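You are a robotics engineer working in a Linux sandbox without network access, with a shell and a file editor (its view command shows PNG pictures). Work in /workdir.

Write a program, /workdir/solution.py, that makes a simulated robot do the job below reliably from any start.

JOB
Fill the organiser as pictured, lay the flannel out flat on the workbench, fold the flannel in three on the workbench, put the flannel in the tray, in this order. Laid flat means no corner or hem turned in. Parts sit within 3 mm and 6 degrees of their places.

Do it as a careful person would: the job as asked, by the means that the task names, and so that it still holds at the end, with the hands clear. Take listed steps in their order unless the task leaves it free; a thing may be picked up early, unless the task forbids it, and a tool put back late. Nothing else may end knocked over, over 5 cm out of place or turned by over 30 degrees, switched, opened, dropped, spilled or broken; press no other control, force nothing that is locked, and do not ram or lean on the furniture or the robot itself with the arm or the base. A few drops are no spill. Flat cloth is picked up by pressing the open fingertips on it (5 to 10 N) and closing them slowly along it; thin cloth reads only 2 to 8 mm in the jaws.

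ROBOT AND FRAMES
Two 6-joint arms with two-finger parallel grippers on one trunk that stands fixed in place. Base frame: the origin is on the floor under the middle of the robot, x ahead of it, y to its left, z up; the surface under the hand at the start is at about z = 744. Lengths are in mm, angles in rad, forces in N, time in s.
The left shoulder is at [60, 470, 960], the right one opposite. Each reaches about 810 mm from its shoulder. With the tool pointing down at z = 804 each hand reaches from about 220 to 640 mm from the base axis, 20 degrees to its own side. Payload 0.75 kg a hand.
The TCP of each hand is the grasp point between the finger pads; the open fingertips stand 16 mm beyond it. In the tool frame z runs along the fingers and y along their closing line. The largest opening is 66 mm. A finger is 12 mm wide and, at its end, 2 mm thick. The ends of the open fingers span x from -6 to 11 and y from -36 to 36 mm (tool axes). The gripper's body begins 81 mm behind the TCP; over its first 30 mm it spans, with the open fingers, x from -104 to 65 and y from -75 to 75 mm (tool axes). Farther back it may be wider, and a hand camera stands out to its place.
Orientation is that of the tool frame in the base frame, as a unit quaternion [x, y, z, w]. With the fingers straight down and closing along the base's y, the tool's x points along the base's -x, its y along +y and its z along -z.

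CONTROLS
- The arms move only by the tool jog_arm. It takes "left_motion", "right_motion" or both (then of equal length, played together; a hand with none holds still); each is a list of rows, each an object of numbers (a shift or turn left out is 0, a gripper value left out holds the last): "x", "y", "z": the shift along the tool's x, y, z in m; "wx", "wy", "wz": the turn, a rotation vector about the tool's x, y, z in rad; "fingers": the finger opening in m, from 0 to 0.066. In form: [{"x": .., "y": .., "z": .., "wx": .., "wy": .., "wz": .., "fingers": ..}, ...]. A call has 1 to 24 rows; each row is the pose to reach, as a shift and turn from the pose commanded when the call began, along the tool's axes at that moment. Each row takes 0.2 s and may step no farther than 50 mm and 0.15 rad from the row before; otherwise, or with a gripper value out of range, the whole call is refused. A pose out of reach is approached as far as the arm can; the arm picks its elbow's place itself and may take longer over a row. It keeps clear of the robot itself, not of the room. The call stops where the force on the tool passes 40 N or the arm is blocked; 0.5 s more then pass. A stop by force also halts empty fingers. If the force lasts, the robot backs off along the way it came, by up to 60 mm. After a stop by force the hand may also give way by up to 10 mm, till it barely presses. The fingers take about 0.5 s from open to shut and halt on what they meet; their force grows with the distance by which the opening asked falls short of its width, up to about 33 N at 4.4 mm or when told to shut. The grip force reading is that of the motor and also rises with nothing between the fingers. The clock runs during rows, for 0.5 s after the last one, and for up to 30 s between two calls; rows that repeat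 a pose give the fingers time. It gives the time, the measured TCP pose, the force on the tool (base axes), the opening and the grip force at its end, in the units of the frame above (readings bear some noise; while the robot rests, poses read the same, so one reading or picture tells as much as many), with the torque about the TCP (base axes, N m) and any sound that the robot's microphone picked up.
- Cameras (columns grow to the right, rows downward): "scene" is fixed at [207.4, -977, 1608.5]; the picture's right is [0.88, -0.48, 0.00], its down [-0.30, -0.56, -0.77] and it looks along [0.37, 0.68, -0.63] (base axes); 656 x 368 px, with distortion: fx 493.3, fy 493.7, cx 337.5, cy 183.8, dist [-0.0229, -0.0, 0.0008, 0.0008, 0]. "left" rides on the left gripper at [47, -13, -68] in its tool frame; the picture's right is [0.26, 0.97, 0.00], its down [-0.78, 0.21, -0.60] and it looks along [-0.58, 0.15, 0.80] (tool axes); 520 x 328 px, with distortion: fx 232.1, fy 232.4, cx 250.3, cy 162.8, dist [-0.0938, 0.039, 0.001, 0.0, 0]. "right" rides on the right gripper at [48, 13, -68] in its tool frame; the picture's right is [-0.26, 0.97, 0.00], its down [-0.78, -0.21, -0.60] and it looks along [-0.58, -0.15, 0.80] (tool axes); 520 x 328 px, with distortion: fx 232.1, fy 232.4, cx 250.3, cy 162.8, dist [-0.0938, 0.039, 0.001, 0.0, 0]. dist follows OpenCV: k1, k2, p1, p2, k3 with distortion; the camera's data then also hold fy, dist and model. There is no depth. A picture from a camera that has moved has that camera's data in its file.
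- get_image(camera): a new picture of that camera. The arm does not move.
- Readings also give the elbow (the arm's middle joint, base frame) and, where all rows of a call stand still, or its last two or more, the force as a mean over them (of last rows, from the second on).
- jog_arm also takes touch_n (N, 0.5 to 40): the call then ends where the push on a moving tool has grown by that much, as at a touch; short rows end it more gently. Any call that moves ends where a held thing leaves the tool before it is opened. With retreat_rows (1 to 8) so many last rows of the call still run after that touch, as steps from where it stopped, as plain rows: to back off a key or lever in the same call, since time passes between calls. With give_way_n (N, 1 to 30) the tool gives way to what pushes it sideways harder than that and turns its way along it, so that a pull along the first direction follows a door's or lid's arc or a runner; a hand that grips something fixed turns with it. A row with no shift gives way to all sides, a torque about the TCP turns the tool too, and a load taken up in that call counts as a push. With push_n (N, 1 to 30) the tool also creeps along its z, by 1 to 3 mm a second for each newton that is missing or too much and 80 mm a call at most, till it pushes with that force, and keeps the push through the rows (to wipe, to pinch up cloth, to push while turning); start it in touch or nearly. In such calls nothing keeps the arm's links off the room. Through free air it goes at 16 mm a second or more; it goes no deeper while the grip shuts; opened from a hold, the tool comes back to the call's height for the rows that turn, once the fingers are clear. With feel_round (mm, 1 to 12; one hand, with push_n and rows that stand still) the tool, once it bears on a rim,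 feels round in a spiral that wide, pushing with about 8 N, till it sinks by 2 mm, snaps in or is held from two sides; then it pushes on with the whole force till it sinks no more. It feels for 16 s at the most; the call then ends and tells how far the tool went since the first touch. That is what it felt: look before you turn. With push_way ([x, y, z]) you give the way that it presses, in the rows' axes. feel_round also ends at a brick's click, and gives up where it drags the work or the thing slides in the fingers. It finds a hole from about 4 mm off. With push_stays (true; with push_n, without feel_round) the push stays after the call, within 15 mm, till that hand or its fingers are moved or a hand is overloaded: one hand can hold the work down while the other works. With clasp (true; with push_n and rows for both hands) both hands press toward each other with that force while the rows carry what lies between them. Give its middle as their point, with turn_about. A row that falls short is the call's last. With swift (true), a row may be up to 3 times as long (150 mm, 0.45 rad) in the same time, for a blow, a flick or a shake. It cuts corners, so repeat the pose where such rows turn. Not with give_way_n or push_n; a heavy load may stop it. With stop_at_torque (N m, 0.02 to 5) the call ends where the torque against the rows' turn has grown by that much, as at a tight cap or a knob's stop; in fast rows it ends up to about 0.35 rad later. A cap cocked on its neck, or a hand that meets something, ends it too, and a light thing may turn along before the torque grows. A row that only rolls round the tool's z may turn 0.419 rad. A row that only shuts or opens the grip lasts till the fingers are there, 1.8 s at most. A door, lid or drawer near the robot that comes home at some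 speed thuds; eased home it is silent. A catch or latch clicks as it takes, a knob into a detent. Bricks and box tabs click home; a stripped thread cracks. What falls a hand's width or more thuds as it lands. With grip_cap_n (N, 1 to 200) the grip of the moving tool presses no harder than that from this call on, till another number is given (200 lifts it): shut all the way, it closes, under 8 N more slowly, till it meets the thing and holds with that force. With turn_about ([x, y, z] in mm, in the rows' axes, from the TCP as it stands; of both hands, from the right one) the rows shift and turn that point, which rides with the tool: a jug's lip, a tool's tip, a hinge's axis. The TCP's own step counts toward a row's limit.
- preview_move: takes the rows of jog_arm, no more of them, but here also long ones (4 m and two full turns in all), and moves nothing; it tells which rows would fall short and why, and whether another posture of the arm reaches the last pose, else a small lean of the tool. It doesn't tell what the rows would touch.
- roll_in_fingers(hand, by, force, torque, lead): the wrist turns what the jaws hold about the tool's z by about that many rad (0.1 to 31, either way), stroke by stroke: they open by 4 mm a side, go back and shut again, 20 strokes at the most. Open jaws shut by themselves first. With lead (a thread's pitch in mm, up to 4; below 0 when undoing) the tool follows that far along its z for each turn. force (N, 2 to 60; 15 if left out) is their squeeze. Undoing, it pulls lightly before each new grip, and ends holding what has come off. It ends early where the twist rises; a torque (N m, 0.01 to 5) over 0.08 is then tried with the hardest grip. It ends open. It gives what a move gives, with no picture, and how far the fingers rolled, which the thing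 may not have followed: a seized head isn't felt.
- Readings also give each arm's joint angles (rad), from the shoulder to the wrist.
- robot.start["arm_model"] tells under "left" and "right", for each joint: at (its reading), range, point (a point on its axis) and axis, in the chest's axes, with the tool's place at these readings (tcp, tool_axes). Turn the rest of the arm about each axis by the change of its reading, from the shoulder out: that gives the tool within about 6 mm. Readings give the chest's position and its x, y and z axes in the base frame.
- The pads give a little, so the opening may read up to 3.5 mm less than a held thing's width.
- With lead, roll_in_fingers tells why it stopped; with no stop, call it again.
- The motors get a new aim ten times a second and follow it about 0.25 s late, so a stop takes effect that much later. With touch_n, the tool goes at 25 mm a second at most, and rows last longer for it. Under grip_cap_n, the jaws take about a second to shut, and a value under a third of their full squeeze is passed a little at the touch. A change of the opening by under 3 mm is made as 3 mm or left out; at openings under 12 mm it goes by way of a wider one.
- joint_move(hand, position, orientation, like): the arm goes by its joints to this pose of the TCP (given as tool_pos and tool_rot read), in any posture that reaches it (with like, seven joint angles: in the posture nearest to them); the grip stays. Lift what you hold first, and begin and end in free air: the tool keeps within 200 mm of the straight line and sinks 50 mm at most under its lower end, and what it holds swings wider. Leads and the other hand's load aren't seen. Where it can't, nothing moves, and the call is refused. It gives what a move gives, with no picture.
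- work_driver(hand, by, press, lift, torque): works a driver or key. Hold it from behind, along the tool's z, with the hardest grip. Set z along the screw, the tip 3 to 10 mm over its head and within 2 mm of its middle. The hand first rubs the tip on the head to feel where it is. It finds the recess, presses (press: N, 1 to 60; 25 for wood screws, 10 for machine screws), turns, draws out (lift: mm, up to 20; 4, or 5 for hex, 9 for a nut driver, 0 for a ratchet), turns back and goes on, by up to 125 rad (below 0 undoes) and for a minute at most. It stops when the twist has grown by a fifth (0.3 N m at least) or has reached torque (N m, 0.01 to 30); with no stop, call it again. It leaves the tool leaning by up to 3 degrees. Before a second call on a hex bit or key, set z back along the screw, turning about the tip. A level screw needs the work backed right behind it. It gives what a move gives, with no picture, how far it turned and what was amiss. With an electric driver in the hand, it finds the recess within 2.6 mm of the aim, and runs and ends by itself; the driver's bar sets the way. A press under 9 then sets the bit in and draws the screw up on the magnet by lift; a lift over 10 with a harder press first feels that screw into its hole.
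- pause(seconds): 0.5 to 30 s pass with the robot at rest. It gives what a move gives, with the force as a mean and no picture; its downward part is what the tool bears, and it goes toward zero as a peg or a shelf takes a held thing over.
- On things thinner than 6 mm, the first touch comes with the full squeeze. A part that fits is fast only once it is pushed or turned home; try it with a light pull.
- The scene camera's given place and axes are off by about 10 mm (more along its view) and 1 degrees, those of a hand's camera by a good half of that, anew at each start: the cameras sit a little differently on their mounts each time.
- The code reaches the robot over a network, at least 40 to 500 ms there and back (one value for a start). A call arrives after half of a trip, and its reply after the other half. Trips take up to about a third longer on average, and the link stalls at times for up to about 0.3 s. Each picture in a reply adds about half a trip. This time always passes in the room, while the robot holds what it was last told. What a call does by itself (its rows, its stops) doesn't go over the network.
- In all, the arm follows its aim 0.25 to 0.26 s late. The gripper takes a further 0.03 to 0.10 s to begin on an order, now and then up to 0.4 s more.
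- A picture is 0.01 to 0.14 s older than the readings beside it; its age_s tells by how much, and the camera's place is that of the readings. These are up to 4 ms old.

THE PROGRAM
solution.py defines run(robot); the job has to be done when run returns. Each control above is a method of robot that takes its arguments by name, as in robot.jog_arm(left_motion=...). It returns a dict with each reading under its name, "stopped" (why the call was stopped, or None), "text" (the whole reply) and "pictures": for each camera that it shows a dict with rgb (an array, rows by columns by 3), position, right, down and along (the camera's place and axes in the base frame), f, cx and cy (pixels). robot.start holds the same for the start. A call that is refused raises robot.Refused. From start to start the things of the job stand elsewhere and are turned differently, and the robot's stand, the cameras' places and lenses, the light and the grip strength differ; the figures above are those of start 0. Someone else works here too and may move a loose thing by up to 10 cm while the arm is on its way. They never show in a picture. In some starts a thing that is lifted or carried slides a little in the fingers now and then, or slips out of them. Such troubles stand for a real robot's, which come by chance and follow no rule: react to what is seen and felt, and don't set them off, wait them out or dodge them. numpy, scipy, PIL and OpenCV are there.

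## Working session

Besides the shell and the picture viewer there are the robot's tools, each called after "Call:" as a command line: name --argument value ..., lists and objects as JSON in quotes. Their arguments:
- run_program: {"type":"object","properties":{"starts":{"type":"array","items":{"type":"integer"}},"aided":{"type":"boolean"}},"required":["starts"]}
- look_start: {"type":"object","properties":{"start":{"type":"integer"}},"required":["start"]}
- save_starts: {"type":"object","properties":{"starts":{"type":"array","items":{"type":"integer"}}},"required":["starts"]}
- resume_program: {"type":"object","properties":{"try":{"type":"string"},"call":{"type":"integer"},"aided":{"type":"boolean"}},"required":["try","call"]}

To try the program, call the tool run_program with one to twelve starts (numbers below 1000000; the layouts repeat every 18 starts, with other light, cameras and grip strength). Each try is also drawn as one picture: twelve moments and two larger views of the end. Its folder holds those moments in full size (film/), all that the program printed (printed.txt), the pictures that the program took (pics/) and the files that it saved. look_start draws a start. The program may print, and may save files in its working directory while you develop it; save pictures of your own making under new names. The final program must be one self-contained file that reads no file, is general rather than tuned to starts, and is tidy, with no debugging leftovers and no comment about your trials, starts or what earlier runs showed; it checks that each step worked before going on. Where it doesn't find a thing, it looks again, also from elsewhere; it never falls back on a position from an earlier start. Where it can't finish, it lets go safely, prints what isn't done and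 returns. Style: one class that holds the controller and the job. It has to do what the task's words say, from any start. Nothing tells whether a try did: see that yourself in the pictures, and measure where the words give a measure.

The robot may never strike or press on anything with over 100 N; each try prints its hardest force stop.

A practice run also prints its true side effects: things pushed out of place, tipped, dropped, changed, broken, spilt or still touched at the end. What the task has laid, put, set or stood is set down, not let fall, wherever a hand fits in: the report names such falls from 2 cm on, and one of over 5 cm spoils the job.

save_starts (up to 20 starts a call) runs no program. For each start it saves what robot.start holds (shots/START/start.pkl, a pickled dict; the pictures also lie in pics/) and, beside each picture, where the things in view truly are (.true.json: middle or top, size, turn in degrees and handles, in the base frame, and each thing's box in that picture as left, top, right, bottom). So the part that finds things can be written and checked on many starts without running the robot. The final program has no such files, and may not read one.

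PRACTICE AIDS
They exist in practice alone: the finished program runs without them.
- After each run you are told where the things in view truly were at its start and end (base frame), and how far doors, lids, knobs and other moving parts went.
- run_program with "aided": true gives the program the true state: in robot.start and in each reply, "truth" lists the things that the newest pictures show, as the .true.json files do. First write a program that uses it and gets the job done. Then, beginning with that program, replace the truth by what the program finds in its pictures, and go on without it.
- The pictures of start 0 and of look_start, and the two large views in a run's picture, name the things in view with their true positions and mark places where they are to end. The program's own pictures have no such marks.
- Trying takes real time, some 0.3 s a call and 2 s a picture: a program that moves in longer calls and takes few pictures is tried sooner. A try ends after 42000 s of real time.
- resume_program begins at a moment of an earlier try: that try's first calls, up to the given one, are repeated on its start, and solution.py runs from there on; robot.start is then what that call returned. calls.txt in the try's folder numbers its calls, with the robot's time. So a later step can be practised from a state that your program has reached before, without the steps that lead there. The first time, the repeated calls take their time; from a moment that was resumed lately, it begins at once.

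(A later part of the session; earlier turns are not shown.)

```bash
cd /workdir && cat src/20_arm* src/30_pictures*
```

```text
    # ------------------------------------------------------------------ arms

    HANDS = ("left", "right")
    SIDE = {"left": 1, "right": -1}
    JOINTS = [0, 1, 3, 4, 5, 6]
    JOINT_SIGN = {"left": np.array([-1, 1, 1, -1, 1, -1]), "right": np.ones(6)}
    UPPER_ARM, ELBOW_OFFSET, FOREARM, WRIST = 300.0, 59.5, 300.0, 199.7
    JOINT_RESERVE = (0.07, 0.03, 0.07, 0.07, 0.07, 0.07)
    LEAST_STEP = np.array([0.4, 0.6, 0.6, 1.2, 1.2, 3]) * 1e-3
    STIFFNESS = np.array([100, 265, 227, 60, 45, 40])
    WIDE = 66.0
    HEADROOM = 125.0
    TIP = np.array([3.0, 0.0, 16.5])
    # The hand's outermost corners in the tool frame, and x and z of the deck's upper edge from the shoulders.
    CORNERS = [(x, side * y, z) for side in (-1, 1)
               for x, y, z in [(-20, 75, -81), (16, 75, -81), (65, 24, -68), (-106, 23, -92), (-15, 50, -45), (3, 30, 16)]]
    DECK_EDGE = (115.0, -115.0)

    def chain(self, q):
        """The tool pose relative to the shoulder."""
        q = np.degrees(q)
        upper = self.turn("ZY", *q[:2])
        fore = self.turn("ZY", q[0], q[1] + q[2])
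        tool = fore @ self.turn("ZYZ", *q[3:])
        elbow = upper @ [self.ELBOW_OFFSET, 0, self.UPPER_ARM]
        return self.frame(elbow + fore[:, 2] * self.FOREARM + tool[:, 2] * self.WRIST, tool)

    def unchain(self, pose):
        """The joint angles for a tool pose relative to the shoulder; stretched if it is too far."""
        wrist = pose[:3, 3] - self.WRIST * pose[:3, 2]
        upper, fore = np.hypot(self.ELBOW_OFFSET, self.UPPER_ARM), self.FOREARM
        crook = np.arctan2(self.ELBOW_OFFSET, self.UPPER_ARM)
        bend = np.arccos(np.clip((wrist @ wrist - upper ** 2 - fore ** 2) / (2 * upper * fore), -1, 1))
        waist = np.arctan2(wrist[1], wrist[0])
        lean = np.arctan2(norm(wrist[:2]), wrist[2]) - np.arctan2(fore * np.sin(bend), upper + fore * np.cos(bend))
        rest = self.turn("ZY", *np.degrees([waist, lean + bend])).T @ pose[:3, :3]
        return np.array([waist, lean - crook, bend + crook, np.arctan2(rest[1, 2], rest[0, 2]),
                         np.arccos(np.clip(rest[2, 2], -1, 1)), np.arctan2(rest[2, 1], -rest[2, 0])])

    def shoulder(self, hand, errors=None):
        errors = self.arms[hand].errors if errors is None else errors
        return self.arms[hand].shoulder @ self.twist(np.r_[errors[12:17], 0])

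    def mount(self, hand, errors=None):
        """The pose of the hand's camera in its tool frame."""
        errors = self.arms[hand].errors if errors is None else errors
        return self.arms[hand].mount @ self.twist(errors[6:12])

    def tool(self, hand, q=None, errors=None):
        """The calibrated tool pose for joint readings, by default the present ones."""
        arm = self.arms[hand]
        errors = arm.errors if errors is None else errors
        return self.shoulder(hand, errors) @ self.chain((arm.q if q is None else q) + errors[:6])

    def joints(self, hand, pose):
        """The joint readings at which the tool truly has this pose."""
        return self.unchain(inv(self.shoulder(hand)) @ pose) - self.arms[hand].errors[:6]

    def clears_deck(self, hand, pose):
        """Whether the hand keeps off the deck that the arms stand on, both truly and as the robot reads it."""
        places = inv(self.arms[hand].shoulder) @ pose, self.chain(self.joints(hand, pose))
        return all((self.apply(place, self.CORNERS)[:, ::2] > self.DECK_EDGE).any(1).all() for place in places)

    def reaches(self, hand, pose):
        """Whether the pose lies clear of the joints' limits, of a stretched elbow or wrist and of the robot itself."""
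        q, limits = self.joints(hand, pose), self.arms[hand].limits
        body = self.apply(pose, [(0, 0, 0), (0, 0, -self.WRIST), (-30, 0, -110)]) - self.arms[hand].shoulder[:3, 3]
        return bool(np.all(q > limits[:, 0]) and np.all(q < limits[:, 1])
                    and 0.4 < q[2] < 2.62 and q[4] > 0.35 and abs(q[3]) < 1.9
                    and norm(body[:, :2], axis=1).min() > 150 and self.clears_deck(hand, pose))

    def allows(self, hand, pose):
        """Whether the robot itself finds that the arm can go to a pose from above."""
        arm, rows, last = self.arms[hand], [], np.zeros(6)
        for stop in self.line(hand, self.tool(hand), self.raised(pose, 100), np.linspace(0.2, 1, 5)) + [pose]:
            move = self.untwist(inv(arm.aim) @ self.aim_for(arm, self.joints(hand, stop), 0))
            if norm(move[3:] - last[3:]) > np.pi:
                move[3:] *= 1 - 2 * np.pi / norm(move[3:])
            rows, last = rows + [self.row(move)], move
        short = re.search(r"short: row ([\d, ]+)", self.robot.preview_move(**{hand + "_motion": rows})["text"])
        return not short or str(len(rows)) not in short[1]

    def pressing(self, hand, pose, force, point=TIP):
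        """The pose to go to, so that the soft joints press a point of the tool down with this force at the given pose."""
        q = self.joints(hand, pose)
        heights = np.array([self.apply(self.tool(hand, q + step), point)[2] for step in np.eye(7, 6) * 1e-3])
        return self.tool(hand, q - (heights[:6] - heights[6]) * force / self.STIFFNESS)

    def read(self, reply):
        """Take over the readings of a reply."""
        for hand, arm in self.arms.items():
            arm.read = self.frame(reply[hand + "_tool_pos"],
                                  Rotation.from_quat(reply[hand + "_tool_rot"]).as_matrix())
            arm.posture = list(reply[hand + "_joint angles"])
            motors = np.array(arm.posture)[self.JOINTS] * self.JOINT_SIGN[hand]
            derived = self.unchain(inv(arm.shoulder) @ arm.read)
            arm.q = derived if np.abs(derived - motors).max() < 0.02 else motors
            arm.opening = reply[hand + "_opening"]
            arm.force = np.array(reply[hand + "_contact_force"], float)

    @staticmethod
    def row(move):
        return dict(zip(("x", "y", "z", "wx", "wy", "wz"), map(float, move * [1e-3, 1e-3, 1e-3, 1, 1, 1])))

    def anchor(self, hand):
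        """Set the robot's commanded pose to the arm's aim, since a stop changes it by an unknown amount."""
        arm = self.arms[hand]
        try:
            reply = self.robot.joint_move(hand=hand, position=arm.aim[:3, 3].tolist(), like=arm.posture,
                                          orientation=Rotation.from_matrix(arm.aim[:3, :3]).as_quat().tolist())
        except self.robot.Refused as e:
            self.say('anchor refused', e)
            arm.aim = self.aim_for(arm, arm.q, 0)
            return
        self.read(reply)
        arm.aim_unsure = bool(reply["stopped"])

    def send(self, aims, fingers=None, **options):
        """Play lists of aims (uncalibrated poses, by hand). Gives why it was stopped, or None."""
        for hand in aims:
            if self.arms[hand].aim_unsure:
                self.anchor(hand)
        fingers = fingers or {}
        count = len(next(iter(aims.values())))
        steps, last = [], {hand: self.arms[hand].aim for hand in aims}
        for k in range(count):
            moves = [self.untwist(inv(last[hand]) @ aims[hand][k]) for hand in aims]
            cuts = int(max(max(norm(m[:3]) / 48, norm(m[3:]) / 0.145) for m in moves)) + 1
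            steps += [(k, {hand: self.between(last[hand], aims[hand][k], cut / cuts) for hand in aims})
                      for cut in range(1, cuts + 1)]
            last = steps[-1][1]
        for first in range(0, len(steps), 24):
            batch, motions = steps[first:first + 24], {}
            for hand in aims:
                rows = motions[hand + "_motion"] = []
                for k, poses in batch:
                    rows.append(self.row(self.untwist(inv(self.arms[hand].aim) @ poses[hand])))
                    if hand in fingers:
                        opening = np.broadcast_to(fingers[hand], count)[k]
                        rows[-1]["fingers"] = float(np.clip(opening, 0, self.WIDE)) / 1000
            reply = self.robot.jog_arm(**motions, **options)
            self.read(reply)
            for hand, arm in self.arms.items():
                astray = bool(reply["stopped"]) or f"{hand} hand out of reach" in reply["text"]
                arm.aim_unsure |= astray
                if hand in aims:
                    arm.aim = self.aim_for(arm, arm.q, 0) if astray else batch[-1][1][hand]
            if reply["stopped"] or "out of reach" in reply["text"]:
                return reply["stopped"] or "out of reach"
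        return None

    def aim_for(self, arm, q, way):
        """The aim that brings the joints to these readings against weight and friction, going the given ways."""
        reach = np.sin(q[1])
        sag = np.array([0, 14.3 + 14.2 * reach, 7.3, 0, 0, 0])
        friction = np.array([2.4, 11.1 + 8.8 * reach, 7.6, 4.2, 4.4, 3.5])
        learnt = (arm.lead[0] * (1 - way) + arm.lead[1] * (1 + way)) / 2
        return arm.shoulder @ self.chain(q + (way * friction - sag) / 1000 + learnt)

    def follow(self, paths, fingers=None, free=True, **options):
        """Lead the tools through calibrated poses. What is left over after a move through free air is learnt."""
        aims, ends = {}, {}
        for hand, path in paths.items():
            arm = self.arms[hand]
            aims[hand], before, way = [], arm.q, np.zeros(6)
            for pose in path:
                q = self.joints(hand, pose)
                moves = np.abs(q - before) > self.LEAST_STEP
                way, before = np.where(moves, np.sign(q - before), way), np.where(moves, q, before)
                aims[hand].append(self.aim_for(arm, q, way))
            ends[hand] = q, way
        stopped = self.send(aims, fingers, **options)
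        for hand, (q, way) in ends.items():
            arm = self.arms[hand]
            if free and not arm.aim_unsure and np.abs(q - arm.q).max() < 0.025:
                share = np.where([way < 0, way > 0], 0.35, 0.15 * np.abs(way))
                arm.lead = np.clip(arm.lead + share * np.clip(q - arm.q, -0.015, 0.015), -0.03, 0.03)
        return stopped

    def line(self, hand, start, goal, shares):
        """Poses on a straight line, turning the way round that the wrist can go."""
        first, last = self.joints(hand, start), self.joints(hand, goal)
        return [self.frame(start[:3, 3] + (goal[:3, 3] - start[:3, 3]) * share,
                           self.tool(hand, first + (last - first) * share)[:3, :3]) for share in shares]

    def travel(self, routes, speed=180.0, fingers=None, free=True, **options):
        """Move one or both hands through equally many waypoints, easing in and out."""
        routes = {hand: [self.tool(hand)] + list(route) for hand, route in routes.items()}
        spans = []
        for hand, route in routes.items():
            q = np.array([self.joints(hand, pose) for pose in route])
            lengths = norm(np.diff([pose[:3, 3] for pose in route], axis=0), axis=1)
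            spans.append(np.maximum(lengths / (speed * 0.2), np.abs(np.diff(q, axis=0)).max(1) / 0.125))
        marks = np.r_[0, np.cumsum(np.max(spans, axis=0) + 1e-6)]
        count = int(marks[-1]) + (1 if marks[-1] < 0.5 else 2)
        pace = np.minimum(np.minimum(np.arange(count) + 1, np.arange(count)[::-1] + 0.6), 2.0)
        progress = np.interp(np.cumsum(pace) / pace.sum() * marks[-1], marks, np.arange(len(marks)))
        legs = np.minimum(progress.astype(int), len(marks) - 2)
        paths = {hand: [pose for leg in np.unique(legs)
                        for pose in self.line(hand, route[leg], route[leg + 1], progress[legs == leg] - leg)]
                 for hand, route in routes.items()}
        return self.follow(paths, fingers, free, **options)

    def move(self, hand, *route, speed=180.0, opening=None, free=True, **options):
        fingers = None if opening is None else {hand: opening}
        return self.travel({hand: route}, speed, fingers, free, **options)

    def settle(self, goals, within=1.0, point=TIP, tries=6):
        """Nudge the tools till a point on them lies over its goal; the height counts less."""
        for _ in range(tries):
            astray = {hand: [goal] for hand, goal in goals.items()
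                      if norm((self.apply(goal, point) - self.apply(self.tool(hand), point)) * [1, 1, 0.4]) > within}
            if not astray or self.follow(astray):
                break

    def grip(self, openings, rows=1, **options):
        """Move the fingers evenly to the openings while the arms hold still."""
        fingers = {hand: np.linspace(self.arms[hand].opening, opening, rows + 1)[1:]
                   for hand, opening in openings.items()}
        return self.send({hand: [self.arms[hand].aim] * rows for hand in openings}, fingers, **options)
    # ------------------------------------------------------------------ pictures

    BENCH_TINT = np.array([6.0, -14.0])
    BENCH_LEVEL = 180.0
    BORDER = 14

    @staticmethod
    def tint(rgb):
        """Red and blue against green, in per cent on a log scale."""
        logs = np.log(np.maximum(rgb, 0) + 6)
        return 100 * (logs[..., ::2] - logs[..., 1:2])

    def look(self, hand):
        return self.develop(hand, self.robot.get_image(camera=hand)["pictures"][hand])

    def develop(self, hand, picture):
        """Straighten a hand's picture and balance its colours on the bench top."""
        arm = self.arms[hand]
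        raw = np.asarray(picture["rgb"], np.float32)
        lens = np.array([[picture["f"], 0, picture["cx"]], [0, picture.get("fy", picture["f"]), picture["cy"]],
                         [0, 0, 1]])
        matrix = lens + [[0, 0, self.BORDER], [0, 0, self.BORDER], [0, 0, 0]]
        size = (raw.shape[1] + 2 * self.BORDER, raw.shape[0] + 2 * self.BORDER)
        maps = cv2.initUndistortRectifyMap(lens, np.array(picture.get("dist", [0] * 5), float), None, matrix,
                                           size, cv2.CV_32FC1)
        rgb = cv2.remap(raw, *maps, cv2.INTER_CUBIC, borderMode=cv2.BORDER_REPLICATE).clip(0, 255)
        framed = cv2.remap(np.ones(raw.shape[:2], np.float32), *maps, cv2.INTER_LINEAR) > 0.99
        rgb = cv2.GaussianBlur(rgb * self.balance(arm, raw), (0, 0), 0.6)
        tint = self.tint(cv2.GaussianBlur(rgb, (0, 0), 0.6))
        view = SimpleNamespace(hand=hand, q=arm.q, opening=arm.opening, matrix=matrix, rgb=rgb, grey=rgb.mean(2),
                               red=tint[..., 0].copy(), blue=tint[..., 1].copy(), framed=framed, hues={})
        self.locate_view(view)
        return view

    def balance(self, arm, raw):
        """Gains that give the bench top, the commonest bright surface, its standard colour."""
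        patches = cv2.resize(raw, None, fx=0.125, fy=0.125, interpolation=cv2.INTER_AREA).reshape(-1, 3)
        tints, green = self.tint(patches), patches[:, 1]
        bright = green > 0.75 * np.percentile(green, 95)
        if len(arm.tints) < 4000:
            plausible = (np.abs(tints - self.BENCH_TINT).max(1) < 14) & (patches.max(1) < 246)
            arm.tints = np.r_[arm.tints, tints[bright & plausible], [self.BENCH_TINT]]
            close = norm(arm.tints[::8, None] - arm.tints, axis=-1) < 1.5
            arm.cast = np.median(arm.tints[close[close.sum(1).argmax()]], axis=0) - self.BENCH_TINT
        bench = bright & (norm(tints - arm.cast - self.BENCH_TINT, axis=1) < 4)
        if bench.sum() > 60:
            arm.level = np.median(green[bench])
        return (np.exp(-np.insert(arm.cast, 1, 0) / 100) * self.BENCH_LEVEL / arm.level).astype(np.float32)

    def locate_view(self, view):
        """Work out where a picture was taken from, and which of its pixels the fingers leave clear."""
        view.camera = self.tool(view.hand, view.q) @ self.mount(view.hand)
        hidden = (~view.framed).astype(np.uint8)
        blade = [(-2, 0, 17), (8, 0, 17), (8, 2.5, 17), (-27, 7, -54), (22, 7, -54), (22, 33, -54), (-27, 33, -54)]
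        root = [(17, 20, -24), (18, 32, -28), (21, 43, -42), (23, 45, -56), (-40, 45, -80), (-40, -6, -80),
                (-20, 40, -30), (0, -6, -75)]
        for side, corners in itertools.product((-1, 1), (blade, root)):
            points = (np.array(corners) + [0, view.opening / 2, 0]) * [1, side, 1]
            pixels = self.project(view, points, self.mount(view.hand))
            cv2.fillConvexPoly(hidden, cv2.convexHull(np.round(pixels).astype(np.int32)), 1)
        view.clear = 1 - cv2.dilate(hidden, np.ones((5, 5), np.uint8)).astype(np.float32)

    def project(self, view, points, camera=None):
        camera = view.camera if camera is None else camera
        seen = (points - camera[:3, 3]) @ camera[:3, :3]
        return seen[..., :2] / np.maximum(seen[..., 2:], 2) * np.diag(view.matrix)[:2] + view.matrix[:2, 2]

    def rays(self, view, pixels):
        pixels = np.asarray(pixels, float)
        flat = np.concatenate([pixels, np.ones(pixels.shape[:-1] + (1,))], -1)
        return self.unit(flat @ (view.camera[:3, :3] @ inv(view.matrix)).T)

    @staticmethod
    def sample(image, pixels):
        """Image values at pixels of any array shape; zero outside of the image."""
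        flat = np.clip(pixels, -1e4, 1e4).reshape(-1, 2).astype(np.float32)
        padded = np.resize(flat, (len(flat) // 1024 + 1, 1024, 2))
        values = cv2.remap(image, padded, None, cv2.INTER_LINEAR)
        return values.reshape((-1,) + image.shape[2:])[:len(flat)].reshape(pixels.shape[:-1] + image.shape[2:])

    @classmethod
    def grid(cls, pose, half, step):
        """A raster of points in a pose's x-y plane, indexed by x and then y."""
        x, y = (np.arange(-int(h / step), int(h / step) + 1) * step for h in np.broadcast_to(half, 2))
        return cls.apply(pose, np.stack(np.meshgrid(x, y, [0.0], indexing="ij"), -1)[:, :, 0])

    def across(self, view, camera, points, along, outward):
        """The pixels of points on edges and the directions in which one crosses these edges outward."""
        pixels = self.project(view, points, camera)
        normals = self.unit((self.project(view, points + 0.1 * along, camera) - pixels)[:, ::-1] * [-1, 1])
        out = self.project(view, points + 0.1 * outward, camera) - pixels
        return pixels, normals * np.sign((normals * out).sum(1))[:, None]

    @staticmethod
    def peaks(strength, offsets):
        """For each row, the offset of its greatest value, and that value (0 if it lies at an end)."""
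        best = strength.argmax(1)
        inner, rows = best.clip(1, len(offsets) - 2), np.arange(len(best))
        before, peak, after = (strength[rows, inner + k] for k in (-1, 0, 1))
        share = 0.5 * (before - after) / np.minimum(before - 2 * peak + after, -1e-6)
        return offsets[inner] + share.clip(-1, 1) * (offsets[1] - offsets[0]), np.where(best == inner, peak, 0)

    def fit_edges(self, view, image, clear, camera, edges, reaches, spread=(20, 20, 20, 0.08, 0.08, 0.08)):
        """Refine a camera pose so that model edges lie where the image rises outward.

        Gives the pose, its information, and the count and the share of clear edge points that fit.
        """
        change, spread = np.zeros(6), np.maximum(spread, 1e-5)

        def moved(x):
            return self.frame(camera[:3, 3]) @ self.twist(x) @ self.frame(rotation=camera[:3, :3])

        def misfit(x):
            gaps = self.project(view, edges[0][use], moved(x)) - targets[use]
            return (gaps * normals[use]).sum(1) / (0.2 * reach)

        for reach in reaches:
            pixels, normals = self.across(view, moved(change), *edges)
            offsets = np.arange(-reach - 1, reach + 1.1, 0.5)
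            lines = pixels[:, None] + normals[:, None] * offsets[:, None]
            values, usable = self.sample(image, lines), self.sample(clear, lines) > 0.99
            found, rise = self.peaks((values[:, 2:] - values[:, :-2]) * (usable[:, 2:] & usable[:, :-2]),
                                     offsets[1:-1])
            in_view = usable[:, np.abs(offsets) <= 2].all(1)
            use = in_view & (rise > 3)
            targets = pixels + normals * found[:, None]
            change, information = self.solve(misfit, change, 1.2, spread)
        count = int((np.abs(misfit(change)) < 1.6).sum())
        return moved(change), information, count, count / max(in_view.sum(), 1)

    def vantage(self, hand, target, distance, yaw, pitch):
        """A free tool pose whose camera sees the target above the gap between the fingers, or None."""
        eye, sight = self.mount(hand)[:3, 3], self.mount(hand)[:3, :3] @ self.unit(np.array([0, -0.2, 1]))
        sideways = self.unit(np.cross(target - self.arms[hand].shoulder[:3, 3], [0, 0, 1]))
        points = self.hand_points(self.WIDE)
        options = itertools.product(range(0, 400, 12), np.arange(-40, 33 + pitch / 2, 4))
        for farther, lean in sorted(options, key=lambda option: option[0] / 2 + abs(option[1])):
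            rotation = Rotation.from_rotvec(sideways * np.radians(lean)).as_matrix() @ self.downward(yaw, pitch)
            pose = self.frame(target - rotation @ (eye + sight * (distance + farther)), rotation)
            placed = self.apply(pose, points)
            if (placed[:, 2].min() > self.bench + self.HEADROOM and self.reaches(hand, pose)
                    and self.distances(placed).min() > 25):
                return pose
        return None

    def paint(self, views, colour, points):
        """From -1 to 1, how much the pictures show a colour at points; 0 where none shows them."""
        total, count = 0.0, 0.01
        for view in views:
            pixels = self.project(view, points)
            total += self.sample(self.hue(view, colour) * view.clear, pixels)
            count += self.sample(view.clear, pixels)
        return total / count
```

```bash
cd /workdir && cat src/40_calib* src/45_clear*
```

```text
    # ------------------------------------------------------------------ calibration

    # Half length, half width, the heights of foot and top over the bench, and how far the foot is set in.
    LANDMARKS = {"organiser": (63.5, 103.5, 8.0, 34.0, 0.0), "board": (170.0, 120.0, 0.0, 8.0, 0.0),
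                 "tray": (150.0, 105.0, 0.0, 18.5, 8.0), "leaflet": (96.5, 210.0, 0.0, 265.0, 0.0)}
    # The holes in the leaflet's order: x and y on the organiser's top, and the half width.
    HOLES = {"cleanser": (30, 66, 19.55), "toner": (30, 0, 17.7), "serum": (30, -66, 14.1),
             "clay pot": (-30, 66, 25.6), "cup": (-30, 0, 23.75), "eye balm": (-30, -66, 17.15)}
    HOLE_DEPTH = 16.0

    def landmark(self, name, place=None, bench=None):
        """The pose of the middle of a landmark's top."""
        x, y, yaw = self.places[name] if place is None else place
        top = (self.bench if bench is None else bench) + self.LANDMARKS[name][3]
        return self.frame((x, y, top), self.turn("Z", yaw))

    def finger_edges(self, opening):
        rows = []
        for side in (-1, 1):
            half = 0.507 * opening
            rows += [(x, side * half, 16.7, 1, 0, 0, 0, -side, 0) for x in np.linspace(-0.5, 6.5, 8)]
            rows += [(-1.95 - 0.355 * d, side * (half - 0.05 + 0.0977 * d), 16.7 - d, -0.355, side * 0.0977, -1,
                      0, -side, 0) for d in np.linspace(3, 50, 16)]
            rows += [(7.92 + 0.203 * d, side * (half + 2.1 + 0.431 * d), 16.7 - d, 0.203, side * 0.431, -1,
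                      1, 0, 0) for d in np.linspace(3, 42, 16)]
        return np.split(np.array(rows), 3, axis=1)

    def hole_edges(self, names, step=10):
        angles = np.radians(np.arange(step / 2, 360, step))
        outward = np.c_[np.cos(angles), np.sin(angles), 0 * angles]
        points, normals = [], []
        for name in names:
            x, y, half = self.HOLES[name]
            rim, out = outward, outward
            if name == "toner":
                rim = outward / np.abs(outward).max(1, keepdims=True)
                rim = rim[np.abs(rim).sum(1) < 1.9]
                out = np.trunc(rim * 1.001)
            points.append(rim * half + [x, y, 0])
            normals.append(out)
        normals = np.concatenate(normals)
        return np.concatenate(points), np.cross([0, 0, 1], normals), normals

    def outline_edges(self, name, eye):
        """A landmark's outline as seen from a point in its frame: on each side its top or its foot."""
        half_x, half_y, foot, top, inset = self.LANDMARKS[name]
        half = np.array([half_x, half_y, 0])
        rows = []
        for out in np.array([(1, 0, 0), (0, 1, 0), (-1, 0, 0), (0, -1, 0)]):
            along = np.cross([0, 0, 1], out)
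            foot_shows = (eye - half * out) @ out * (top - foot) > eye[2] * inset
            drop = foot_shows * ([0, 0, foot - top] - inset * out)
            rows += [np.r_[half * (out + share * along) + drop, along, out] for share in np.linspace(-0.85, 0.85, 28)]
        return np.split(np.array(rows), 3, axis=1)

    def likeness(self, view, name):
        """From -1 to 1, how much each pixel has a landmark's colour."""
        warmth = view.red - view.blue
        if name == "organiser":
            margins = [(warmth - 33) / 6, (-view.blue - 18) / 4]
        elif name == "board":
            margins = [(6 - warmth) / 6, (20 - view.blue) / 5, (12 - np.abs(view.red + 3)) / 4, (view.grey - 85) / 15,
                       (185 - view.grey) / 10]
        else:
            margins = [np.maximum((8 - warmth) / 6, (70 - view.grey) / 10), (25 - view.blue) / 5,
                       (150 - view.grey) / 15]
        return np.clip(np.min(margins, axis=0), -1, 1)

    def search(self, views, name, guess, span, turns):
        """The best place near a guess for a rectangle of a landmark's colour, and the share of it that is seen."""
        step = 3.0
        half = np.array(self.LANDMARKS[name][:2])
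        inner, outer = (tuple(2 * int((h + rim) / step) + 1 for h in half[::-1]) for rim in (0, 18))
        images = [self.likeness(view, name) * view.clear for view in views]
        best = (-np.inf, None, 0)
        for yaw in turns:
            pose = guess @ self.frame(rotation=self.turn("Z", yaw))
            points = self.grid(pose, half + span + 18, step)
            votes = np.clip(sum(self.sample(image, self.project(view, points))
                                for view, image in zip(views, images)), -1, 1)
            inside, around = (cv2.boxFilter(votes, -1, size, normalize=False, borderType=cv2.BORDER_CONSTANT)
                              for size in (inner, outer))
            score = np.where(norm(points - guess[:3, 3], axis=-1) < span, inside - 2 * (around - inside), -np.inf)
            at = np.unravel_index(score.argmax(), score.shape)
            if score[at] > best[0]:
                best = (score[at], self.frame(points[at], pose[:3, :3]), inside[at] / np.prod(inner))
        return best[1:]

    def sight_fingers(self, view):
        """Measure where the camera sits on its hand, from the outlines of the fingers."""
        edges, mount = self.finger_edges(view.opening), self.arms[view.hand].mount
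        normals = self.across(view, mount, *edges)[1]
        shifts = np.array(list(itertools.product(np.arange(-18, 18.1, 1.5), repeat=3)))
        pixels = self.project(view, edges[0] - shifts[:, None], mount)
        light = np.log(cv2.GaussianBlur(view.grey, (0, 0), 1.5) + 15)
        contrast = self.sample(light, pixels + 3 * normals) - self.sample(light, pixels - 3 * normals)
        guess = self.frame(shifts[contrast.clip(-0.7, 0.7).sum(1).argmax()]) @ mount
        camera, information, count, _ = self.fit_edges(view, view.grey, view.framed.astype(np.float32), guess,
                                                       edges, (6, 4, 2, 2))
        if count > 50:
            self.note_sighting(view, "fingers", camera, information)

    def sight(self, view, name, span=70, turns=(-8, -4, 0, 4, 8)):
        """Measure a camera's pose relative to a landmark. Gives that pose and its information, or None."""
        pose, share = self.search([view], name, self.landmark(name), span, turns)
        if share < 0.35:
            return None
        camera = inv(pose) @ view.camera
        outside = -cv2.GaussianBlur(self.likeness(view, name), (0, 0), 1.0) * 20
        outline = self.outline_edges(name, camera[:3, 3])
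        camera = self.fit_edges(view, outside, view.clear, camera, outline, (12, 8, 5))[0]
        if name == "organiser":
            wood = view.clear * (cv2.dilate(outside, np.ones((3, 3))) < 10)
            holes = self.hole_edges([part for part in self.HOLES if part not in self.seated])
            fit = self.fit_edges(view, view.grey, wood, camera, holes, (6, 4, 3, 2, 2))
        else:
            fit = self.fit_edges(view, view.grey, view.clear, camera, outline, (4, 3, 2, 2))
        camera, information, count, share = fit
        return (camera, information * (1 if name == "organiser" else 0.1)) if count > 55 and share > 0.6 else None

    def note_sighting(self, view, name, camera, information):
        """Keep a measurement, allowing for the noise of the readings, and calibrate anew."""
        noise = np.diag(np.array([0.35, 0.35, 0.35, 0.002, 0.002, 0.002]) ** 2) * (0.2 if name == "fingers" else 1)
        weight = np.linalg.cholesky(inv(inv(information + 1e-6 * np.eye(6)) + noise)).T
        weight = weight @ np.kron(np.eye(2), camera[:3, :3])
        self.sightings.append(SimpleNamespace(hand=view.hand, q=view.q, name=name, camera=camera, weight=weight))
        self.calibrate()
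        self.locate_view(view)

    def calibrate(self):
        """Fit the joint offsets, camera mounts, arm bases, bench height and landmarks to all sightings."""
        names = [name for name in self.places if any(s.name == name for s in self.sightings)]
        spread = np.r_[np.radians([1.2, 1.2, 1.5, 3, 3, 3]), [5] * 3, np.radians([0.5] * 3), [3] * 3,
                       np.radians([0.3] * 2)]
        known = np.concatenate([np.zeros(34), [self.bench]] + [self.places[name] for name in names])

        def unpack(x):
            x = x + known
            return dict(zip(self.HANDS, (x[:17], x[17:34]))), x[34], dict(zip(names, x[35:].reshape(-1, 3)))

        def misfit(x):
            errors, bench, places = unpack(x)
            rows = []
            for s in self.sightings:
                camera = self.mount(s.hand, errors[s.hand])
                if s.name != "fingers":
                    landmark = self.landmark(s.name, places[s.name], bench)
                    camera = inv(landmark) @ self.tool(s.hand, s.q, errors[s.hand]) @ camera
                rows.append(s.weight @ self.untwist(inv(s.camera) @ camera))
            return np.concatenate(rows)

        start = np.concatenate([self.arms[hand].errors for hand in self.HANDS] + [np.zeros(len(known) - 34)])
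        x, _ = self.solve(misfit, start, 3.0, np.r_[spread, spread, [15.0] * (len(known) - 34)])
        errors, self.bench, places = unpack(x)
        self.places.update(places)
        for hand in self.HANDS:
            self.arms[hand].errors = errors[hand]

    def discover(self, view, name):
        """Look for a landmark anywhere round the spot that a picture shows."""
        ray = self.rays(view, view.matrix[:2, 2])
        spot = view.camera[:3, 3] + ray * (self.bench - view.camera[2, 3]) / ray[2]
        pose, share = self.search([view], name, self.landmark(name, (*spot[:2], 0)), 330, range(-90, 90, 6))
        for flip in (0, 180):
            self.places[name] = self.place_of(pose) + [0, 0, flip]
            sighting = self.sight(view, name, 20)
            if sighting:
                self.note_sighting(view, name, *sighting)
                return True
        del self.places[name]
        return False

    def study(self, view):
        """Use every landmark in a picture for the calibration."""
        for name in ("organiser", "tray"):
            sighting = view and name in self.places and self.sight(view, name)
            if sighting:
                self.note_sighting(view, name, *sighting)

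    def visit(self, hand, target, distance, yaw, pitch):
        """Take a picture of a point from a given side; None if the arm cannot get there."""
        pose = self.vantage(hand, np.asarray(target, float), distance, yaw, pitch)
        if pose is None:
            return None
        self.move(hand, pose, speed=230)
        return self.look(hand)

    def find_landmark(self, hand, name):
        """Search the hand's side of the bench for a landmark."""
        for x, y, yaw in [(430, 330, 0), (430, 440, 0), (430, 200, 0), (480, 330, -70), (380, 380, 60), (430, 80, -30)]:
            side = self.SIDE[hand]
            self.move(hand, self.frame((x, side * y, 1030), self.downward(side * yaw, 22)), speed=230)
            view = self.look(hand)
            self.sight_fingers(view)
            if self.discover(view, name):
                return view
        raise self.Trouble(f"the {name} was not found")

    def find_border(self, views, colour, near, length):
        """The pose of the straight border near a pose at which a colour begins, going along x; None if there is none."""
        step, best, border = 3, 0.2, None
        for yaw in np.arange(-36, 37, 1.5):
            pose = near @ self.frame(rotation=self.turn("Z", yaw))
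            points = self.grid(pose, (170, 540), step)
            painted = self.paint(views, colour, points)
            before = -painted if colour == "bench" else self.paint(views, "bench", points)
            begins = np.minimum(np.roll(painted, -2, 0), np.roll(before, 2, 0)).clip(-0.1, 1)[2:-2]
            scores = cv2.GaussianBlur(cv2.blur(begins, (int(length / step), 1), borderType=cv2.BORDER_CONSTANT), (9, 5), 0)
            if scores.max() > best:
                best, border = scores.max(), self.frame(points[2:-2].reshape(-1, 3)[scores.argmax()], pose[:3, :3])
        return border

    def find_leaflet(self, views):
        """Place the leaflet where its paper meets the bench, if it does anywhere behind the organiser."""
        half_x, half_y = self.LANDMARKS["leaflet"][:2]
        foot = self.find_border(views, "paper", self.landmark("organiser") @ self.frame((150, 0, -31)), 2 * half_y)
        if foot is not None:
            self.places["leaflet"] = self.place_of(foot @ self.frame((half_x, 0, 0)))

    def relocate(self, views, name, span=125, turn=30):
        """Take over a landmark's new place if the pictures show it off its known one. Tells whether they show it."""
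        known = self.landmark(name)
        pose, share = self.search(views, name, known, span, range(-turn, turn + 1, 2)) if views else (known, 0)
        if share > 0.3 and norm(self.untwist(inv(known) @ pose) * [1, 1, 0, 0, 0, 80]) > 5:
            self.places[name] = self.place_of(pose)
        return share > 0.3

    def find_again(self, hand, name):
        """Look whether a landmark still stands where it did, and search farther afield if it is not there."""
        views = []
        for distance, yaws, span, turn in [(360, (90, 10), 125, 30), (520, (-50, 50), 330, 90)]:
            views += filter(None, [self.visit(hand, self.landmark(name)[:3, 3], distance, -self.SIDE[hand] * yaw, 20)
                                   for yaw in yaws])
            if self.relocate(views, name, span, turn):
                return
        raise self.Trouble(f"the {name} was not found again")

    def park(self, *hands):
        """Raise the hands and take them to their own sides."""
        routes = {}
        for hand in hands:
            pose = self.tool(hand)
            rest = self.frame((330, self.SIDE[hand] * 450, 1030), self.downward())
            routes[hand] = [self.raised(pose, max(self.bench + 170 - pose[2, 3], 0)), rest]
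        self.travel(routes, speed=230)

    def survey(self):
        """Find the organiser, the board and the tray, and calibrate both arms on them."""
        for hand in self.HANDS:
            self.sight_fingers(self.develop(hand, self.robot.start["pictures"][hand]))
        self.park(*self.HANDS)
        views = [self.find_landmark("left", "organiser")]
        self.find_leaflet(views)
        for side in [(260, 90, 20), (250, 0, 25), (330, 0, -15), (260, -80, 20), (260, -150, 20)]:
            views.append(self.visit("left", self.landmark("organiser")[:3, 3], *side))
            self.study(views[-1])
        self.park("left")
        self.find_landmark("right", "tray")
        for name, side in [("tray", (360, -70, 20)), ("tray", (370, 10, -15)), ("tray", (350, 100, 15)),
                           ("organiser", (480, 50, -30)), ("organiser", (420, 90, -20))]:
            self.study(self.visit("right", self.landmark(name)[:3, 3], *side))
        self.park("right")
        views = [view for view in views if view]
        for view in views:
            self.locate_view(view)
        self.find_leaflet(views)
        self.places["board"] = np.r_[self.apply(self.landmark("organiser"), (-95, 0, 0))[:2], self.places["organiser"][2]]
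        self.relocate(views, "board", 40, 10)
        return views

    # ------------------------------------------------------------------ keeping clear

    def hand_points(self, opening):
        """Points all over the fingers, the rail, the cameras and the wrist, in the tool frame."""
        points = []
        for depth in np.r_[0:40:4, 40:96:8]:
            d = min(depth, 66)
            across = np.linspace(-2 - 0.42 * d, 8 + 0.2 * d + 7 * (depth > 52), 5)
            outward = opening / 2 + np.linspace(0.098 * d, 2.1 + 0.431 * d, 3)
            points += itertools.product(across, np.r_[outward, -outward], [16.7 - depth])
        for box in [((-28, 16), (-75, 75), (-110, -81)), ((30, 65), (-24, 24), (-92, -68)),
                    ((-112, -50), (-23, 23), (-140, -92)), ((-32, 32), (-60, 60), (-215, -135))]:
            points += itertools.product(*(np.linspace(low, high, (high - low) // 18 + 2) for low, high in box))
        return np.array(points)

    @staticmethod
    def outside(*excesses):
        """The distance from a shape, given how far points lie beyond each of its bounds."""
        excesses = np.array(excesses)
        return norm(np.maximum(excesses, 0), axis=0) + np.minimum(excesses.max(0), 0)

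    def part_distance(self, name, pose, points):
        x, y, z = self.apply(inv(pose), points).T
        distances = []
        for colour, rings in self.SHAPES[name].items():
            (low, _), (high, radius) = np.min(rings, axis=0), np.max(rings, axis=0)
            sideways = (np.abs(x), np.abs(y)) if colour == self.SQUARE else (np.hypot(x, y),)
            distances.append(self.outside(low - z, z - high, *(np.array(sideways) - radius)))
        return np.min(distances, axis=0)

    def distances(self, points, ignore=()):
        """How far points are from the bench and from all that is known to stand on it."""
        distances = [points[:, 2] - self.bench + 1e3 * ("bench" in ignore)]
        for name in set(self.places) - set(ignore):
            x, y, z = self.apply(inv(self.landmark(name)), points).T
            half_x, half_y, _, top, _ = self.LANDMARKS[name]
            ahead = (np.abs(x) * top + z * half_x) / np.hypot(top, half_x) if name == "leaflet" else np.abs(x) - half_x
            distances.append(self.outside(ahead, np.abs(y) - half_y, z))
        distances += [self.part_distance(name, pose, points) for name, pose in self.parts.items() if name not in ignore]
        return np.min(distances, axis=0)

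    def clearance(self, pose, opening=WIDE, ignore=()):
        return self.distances(self.apply(pose, self.hand_points(opening)), ignore).min()
```

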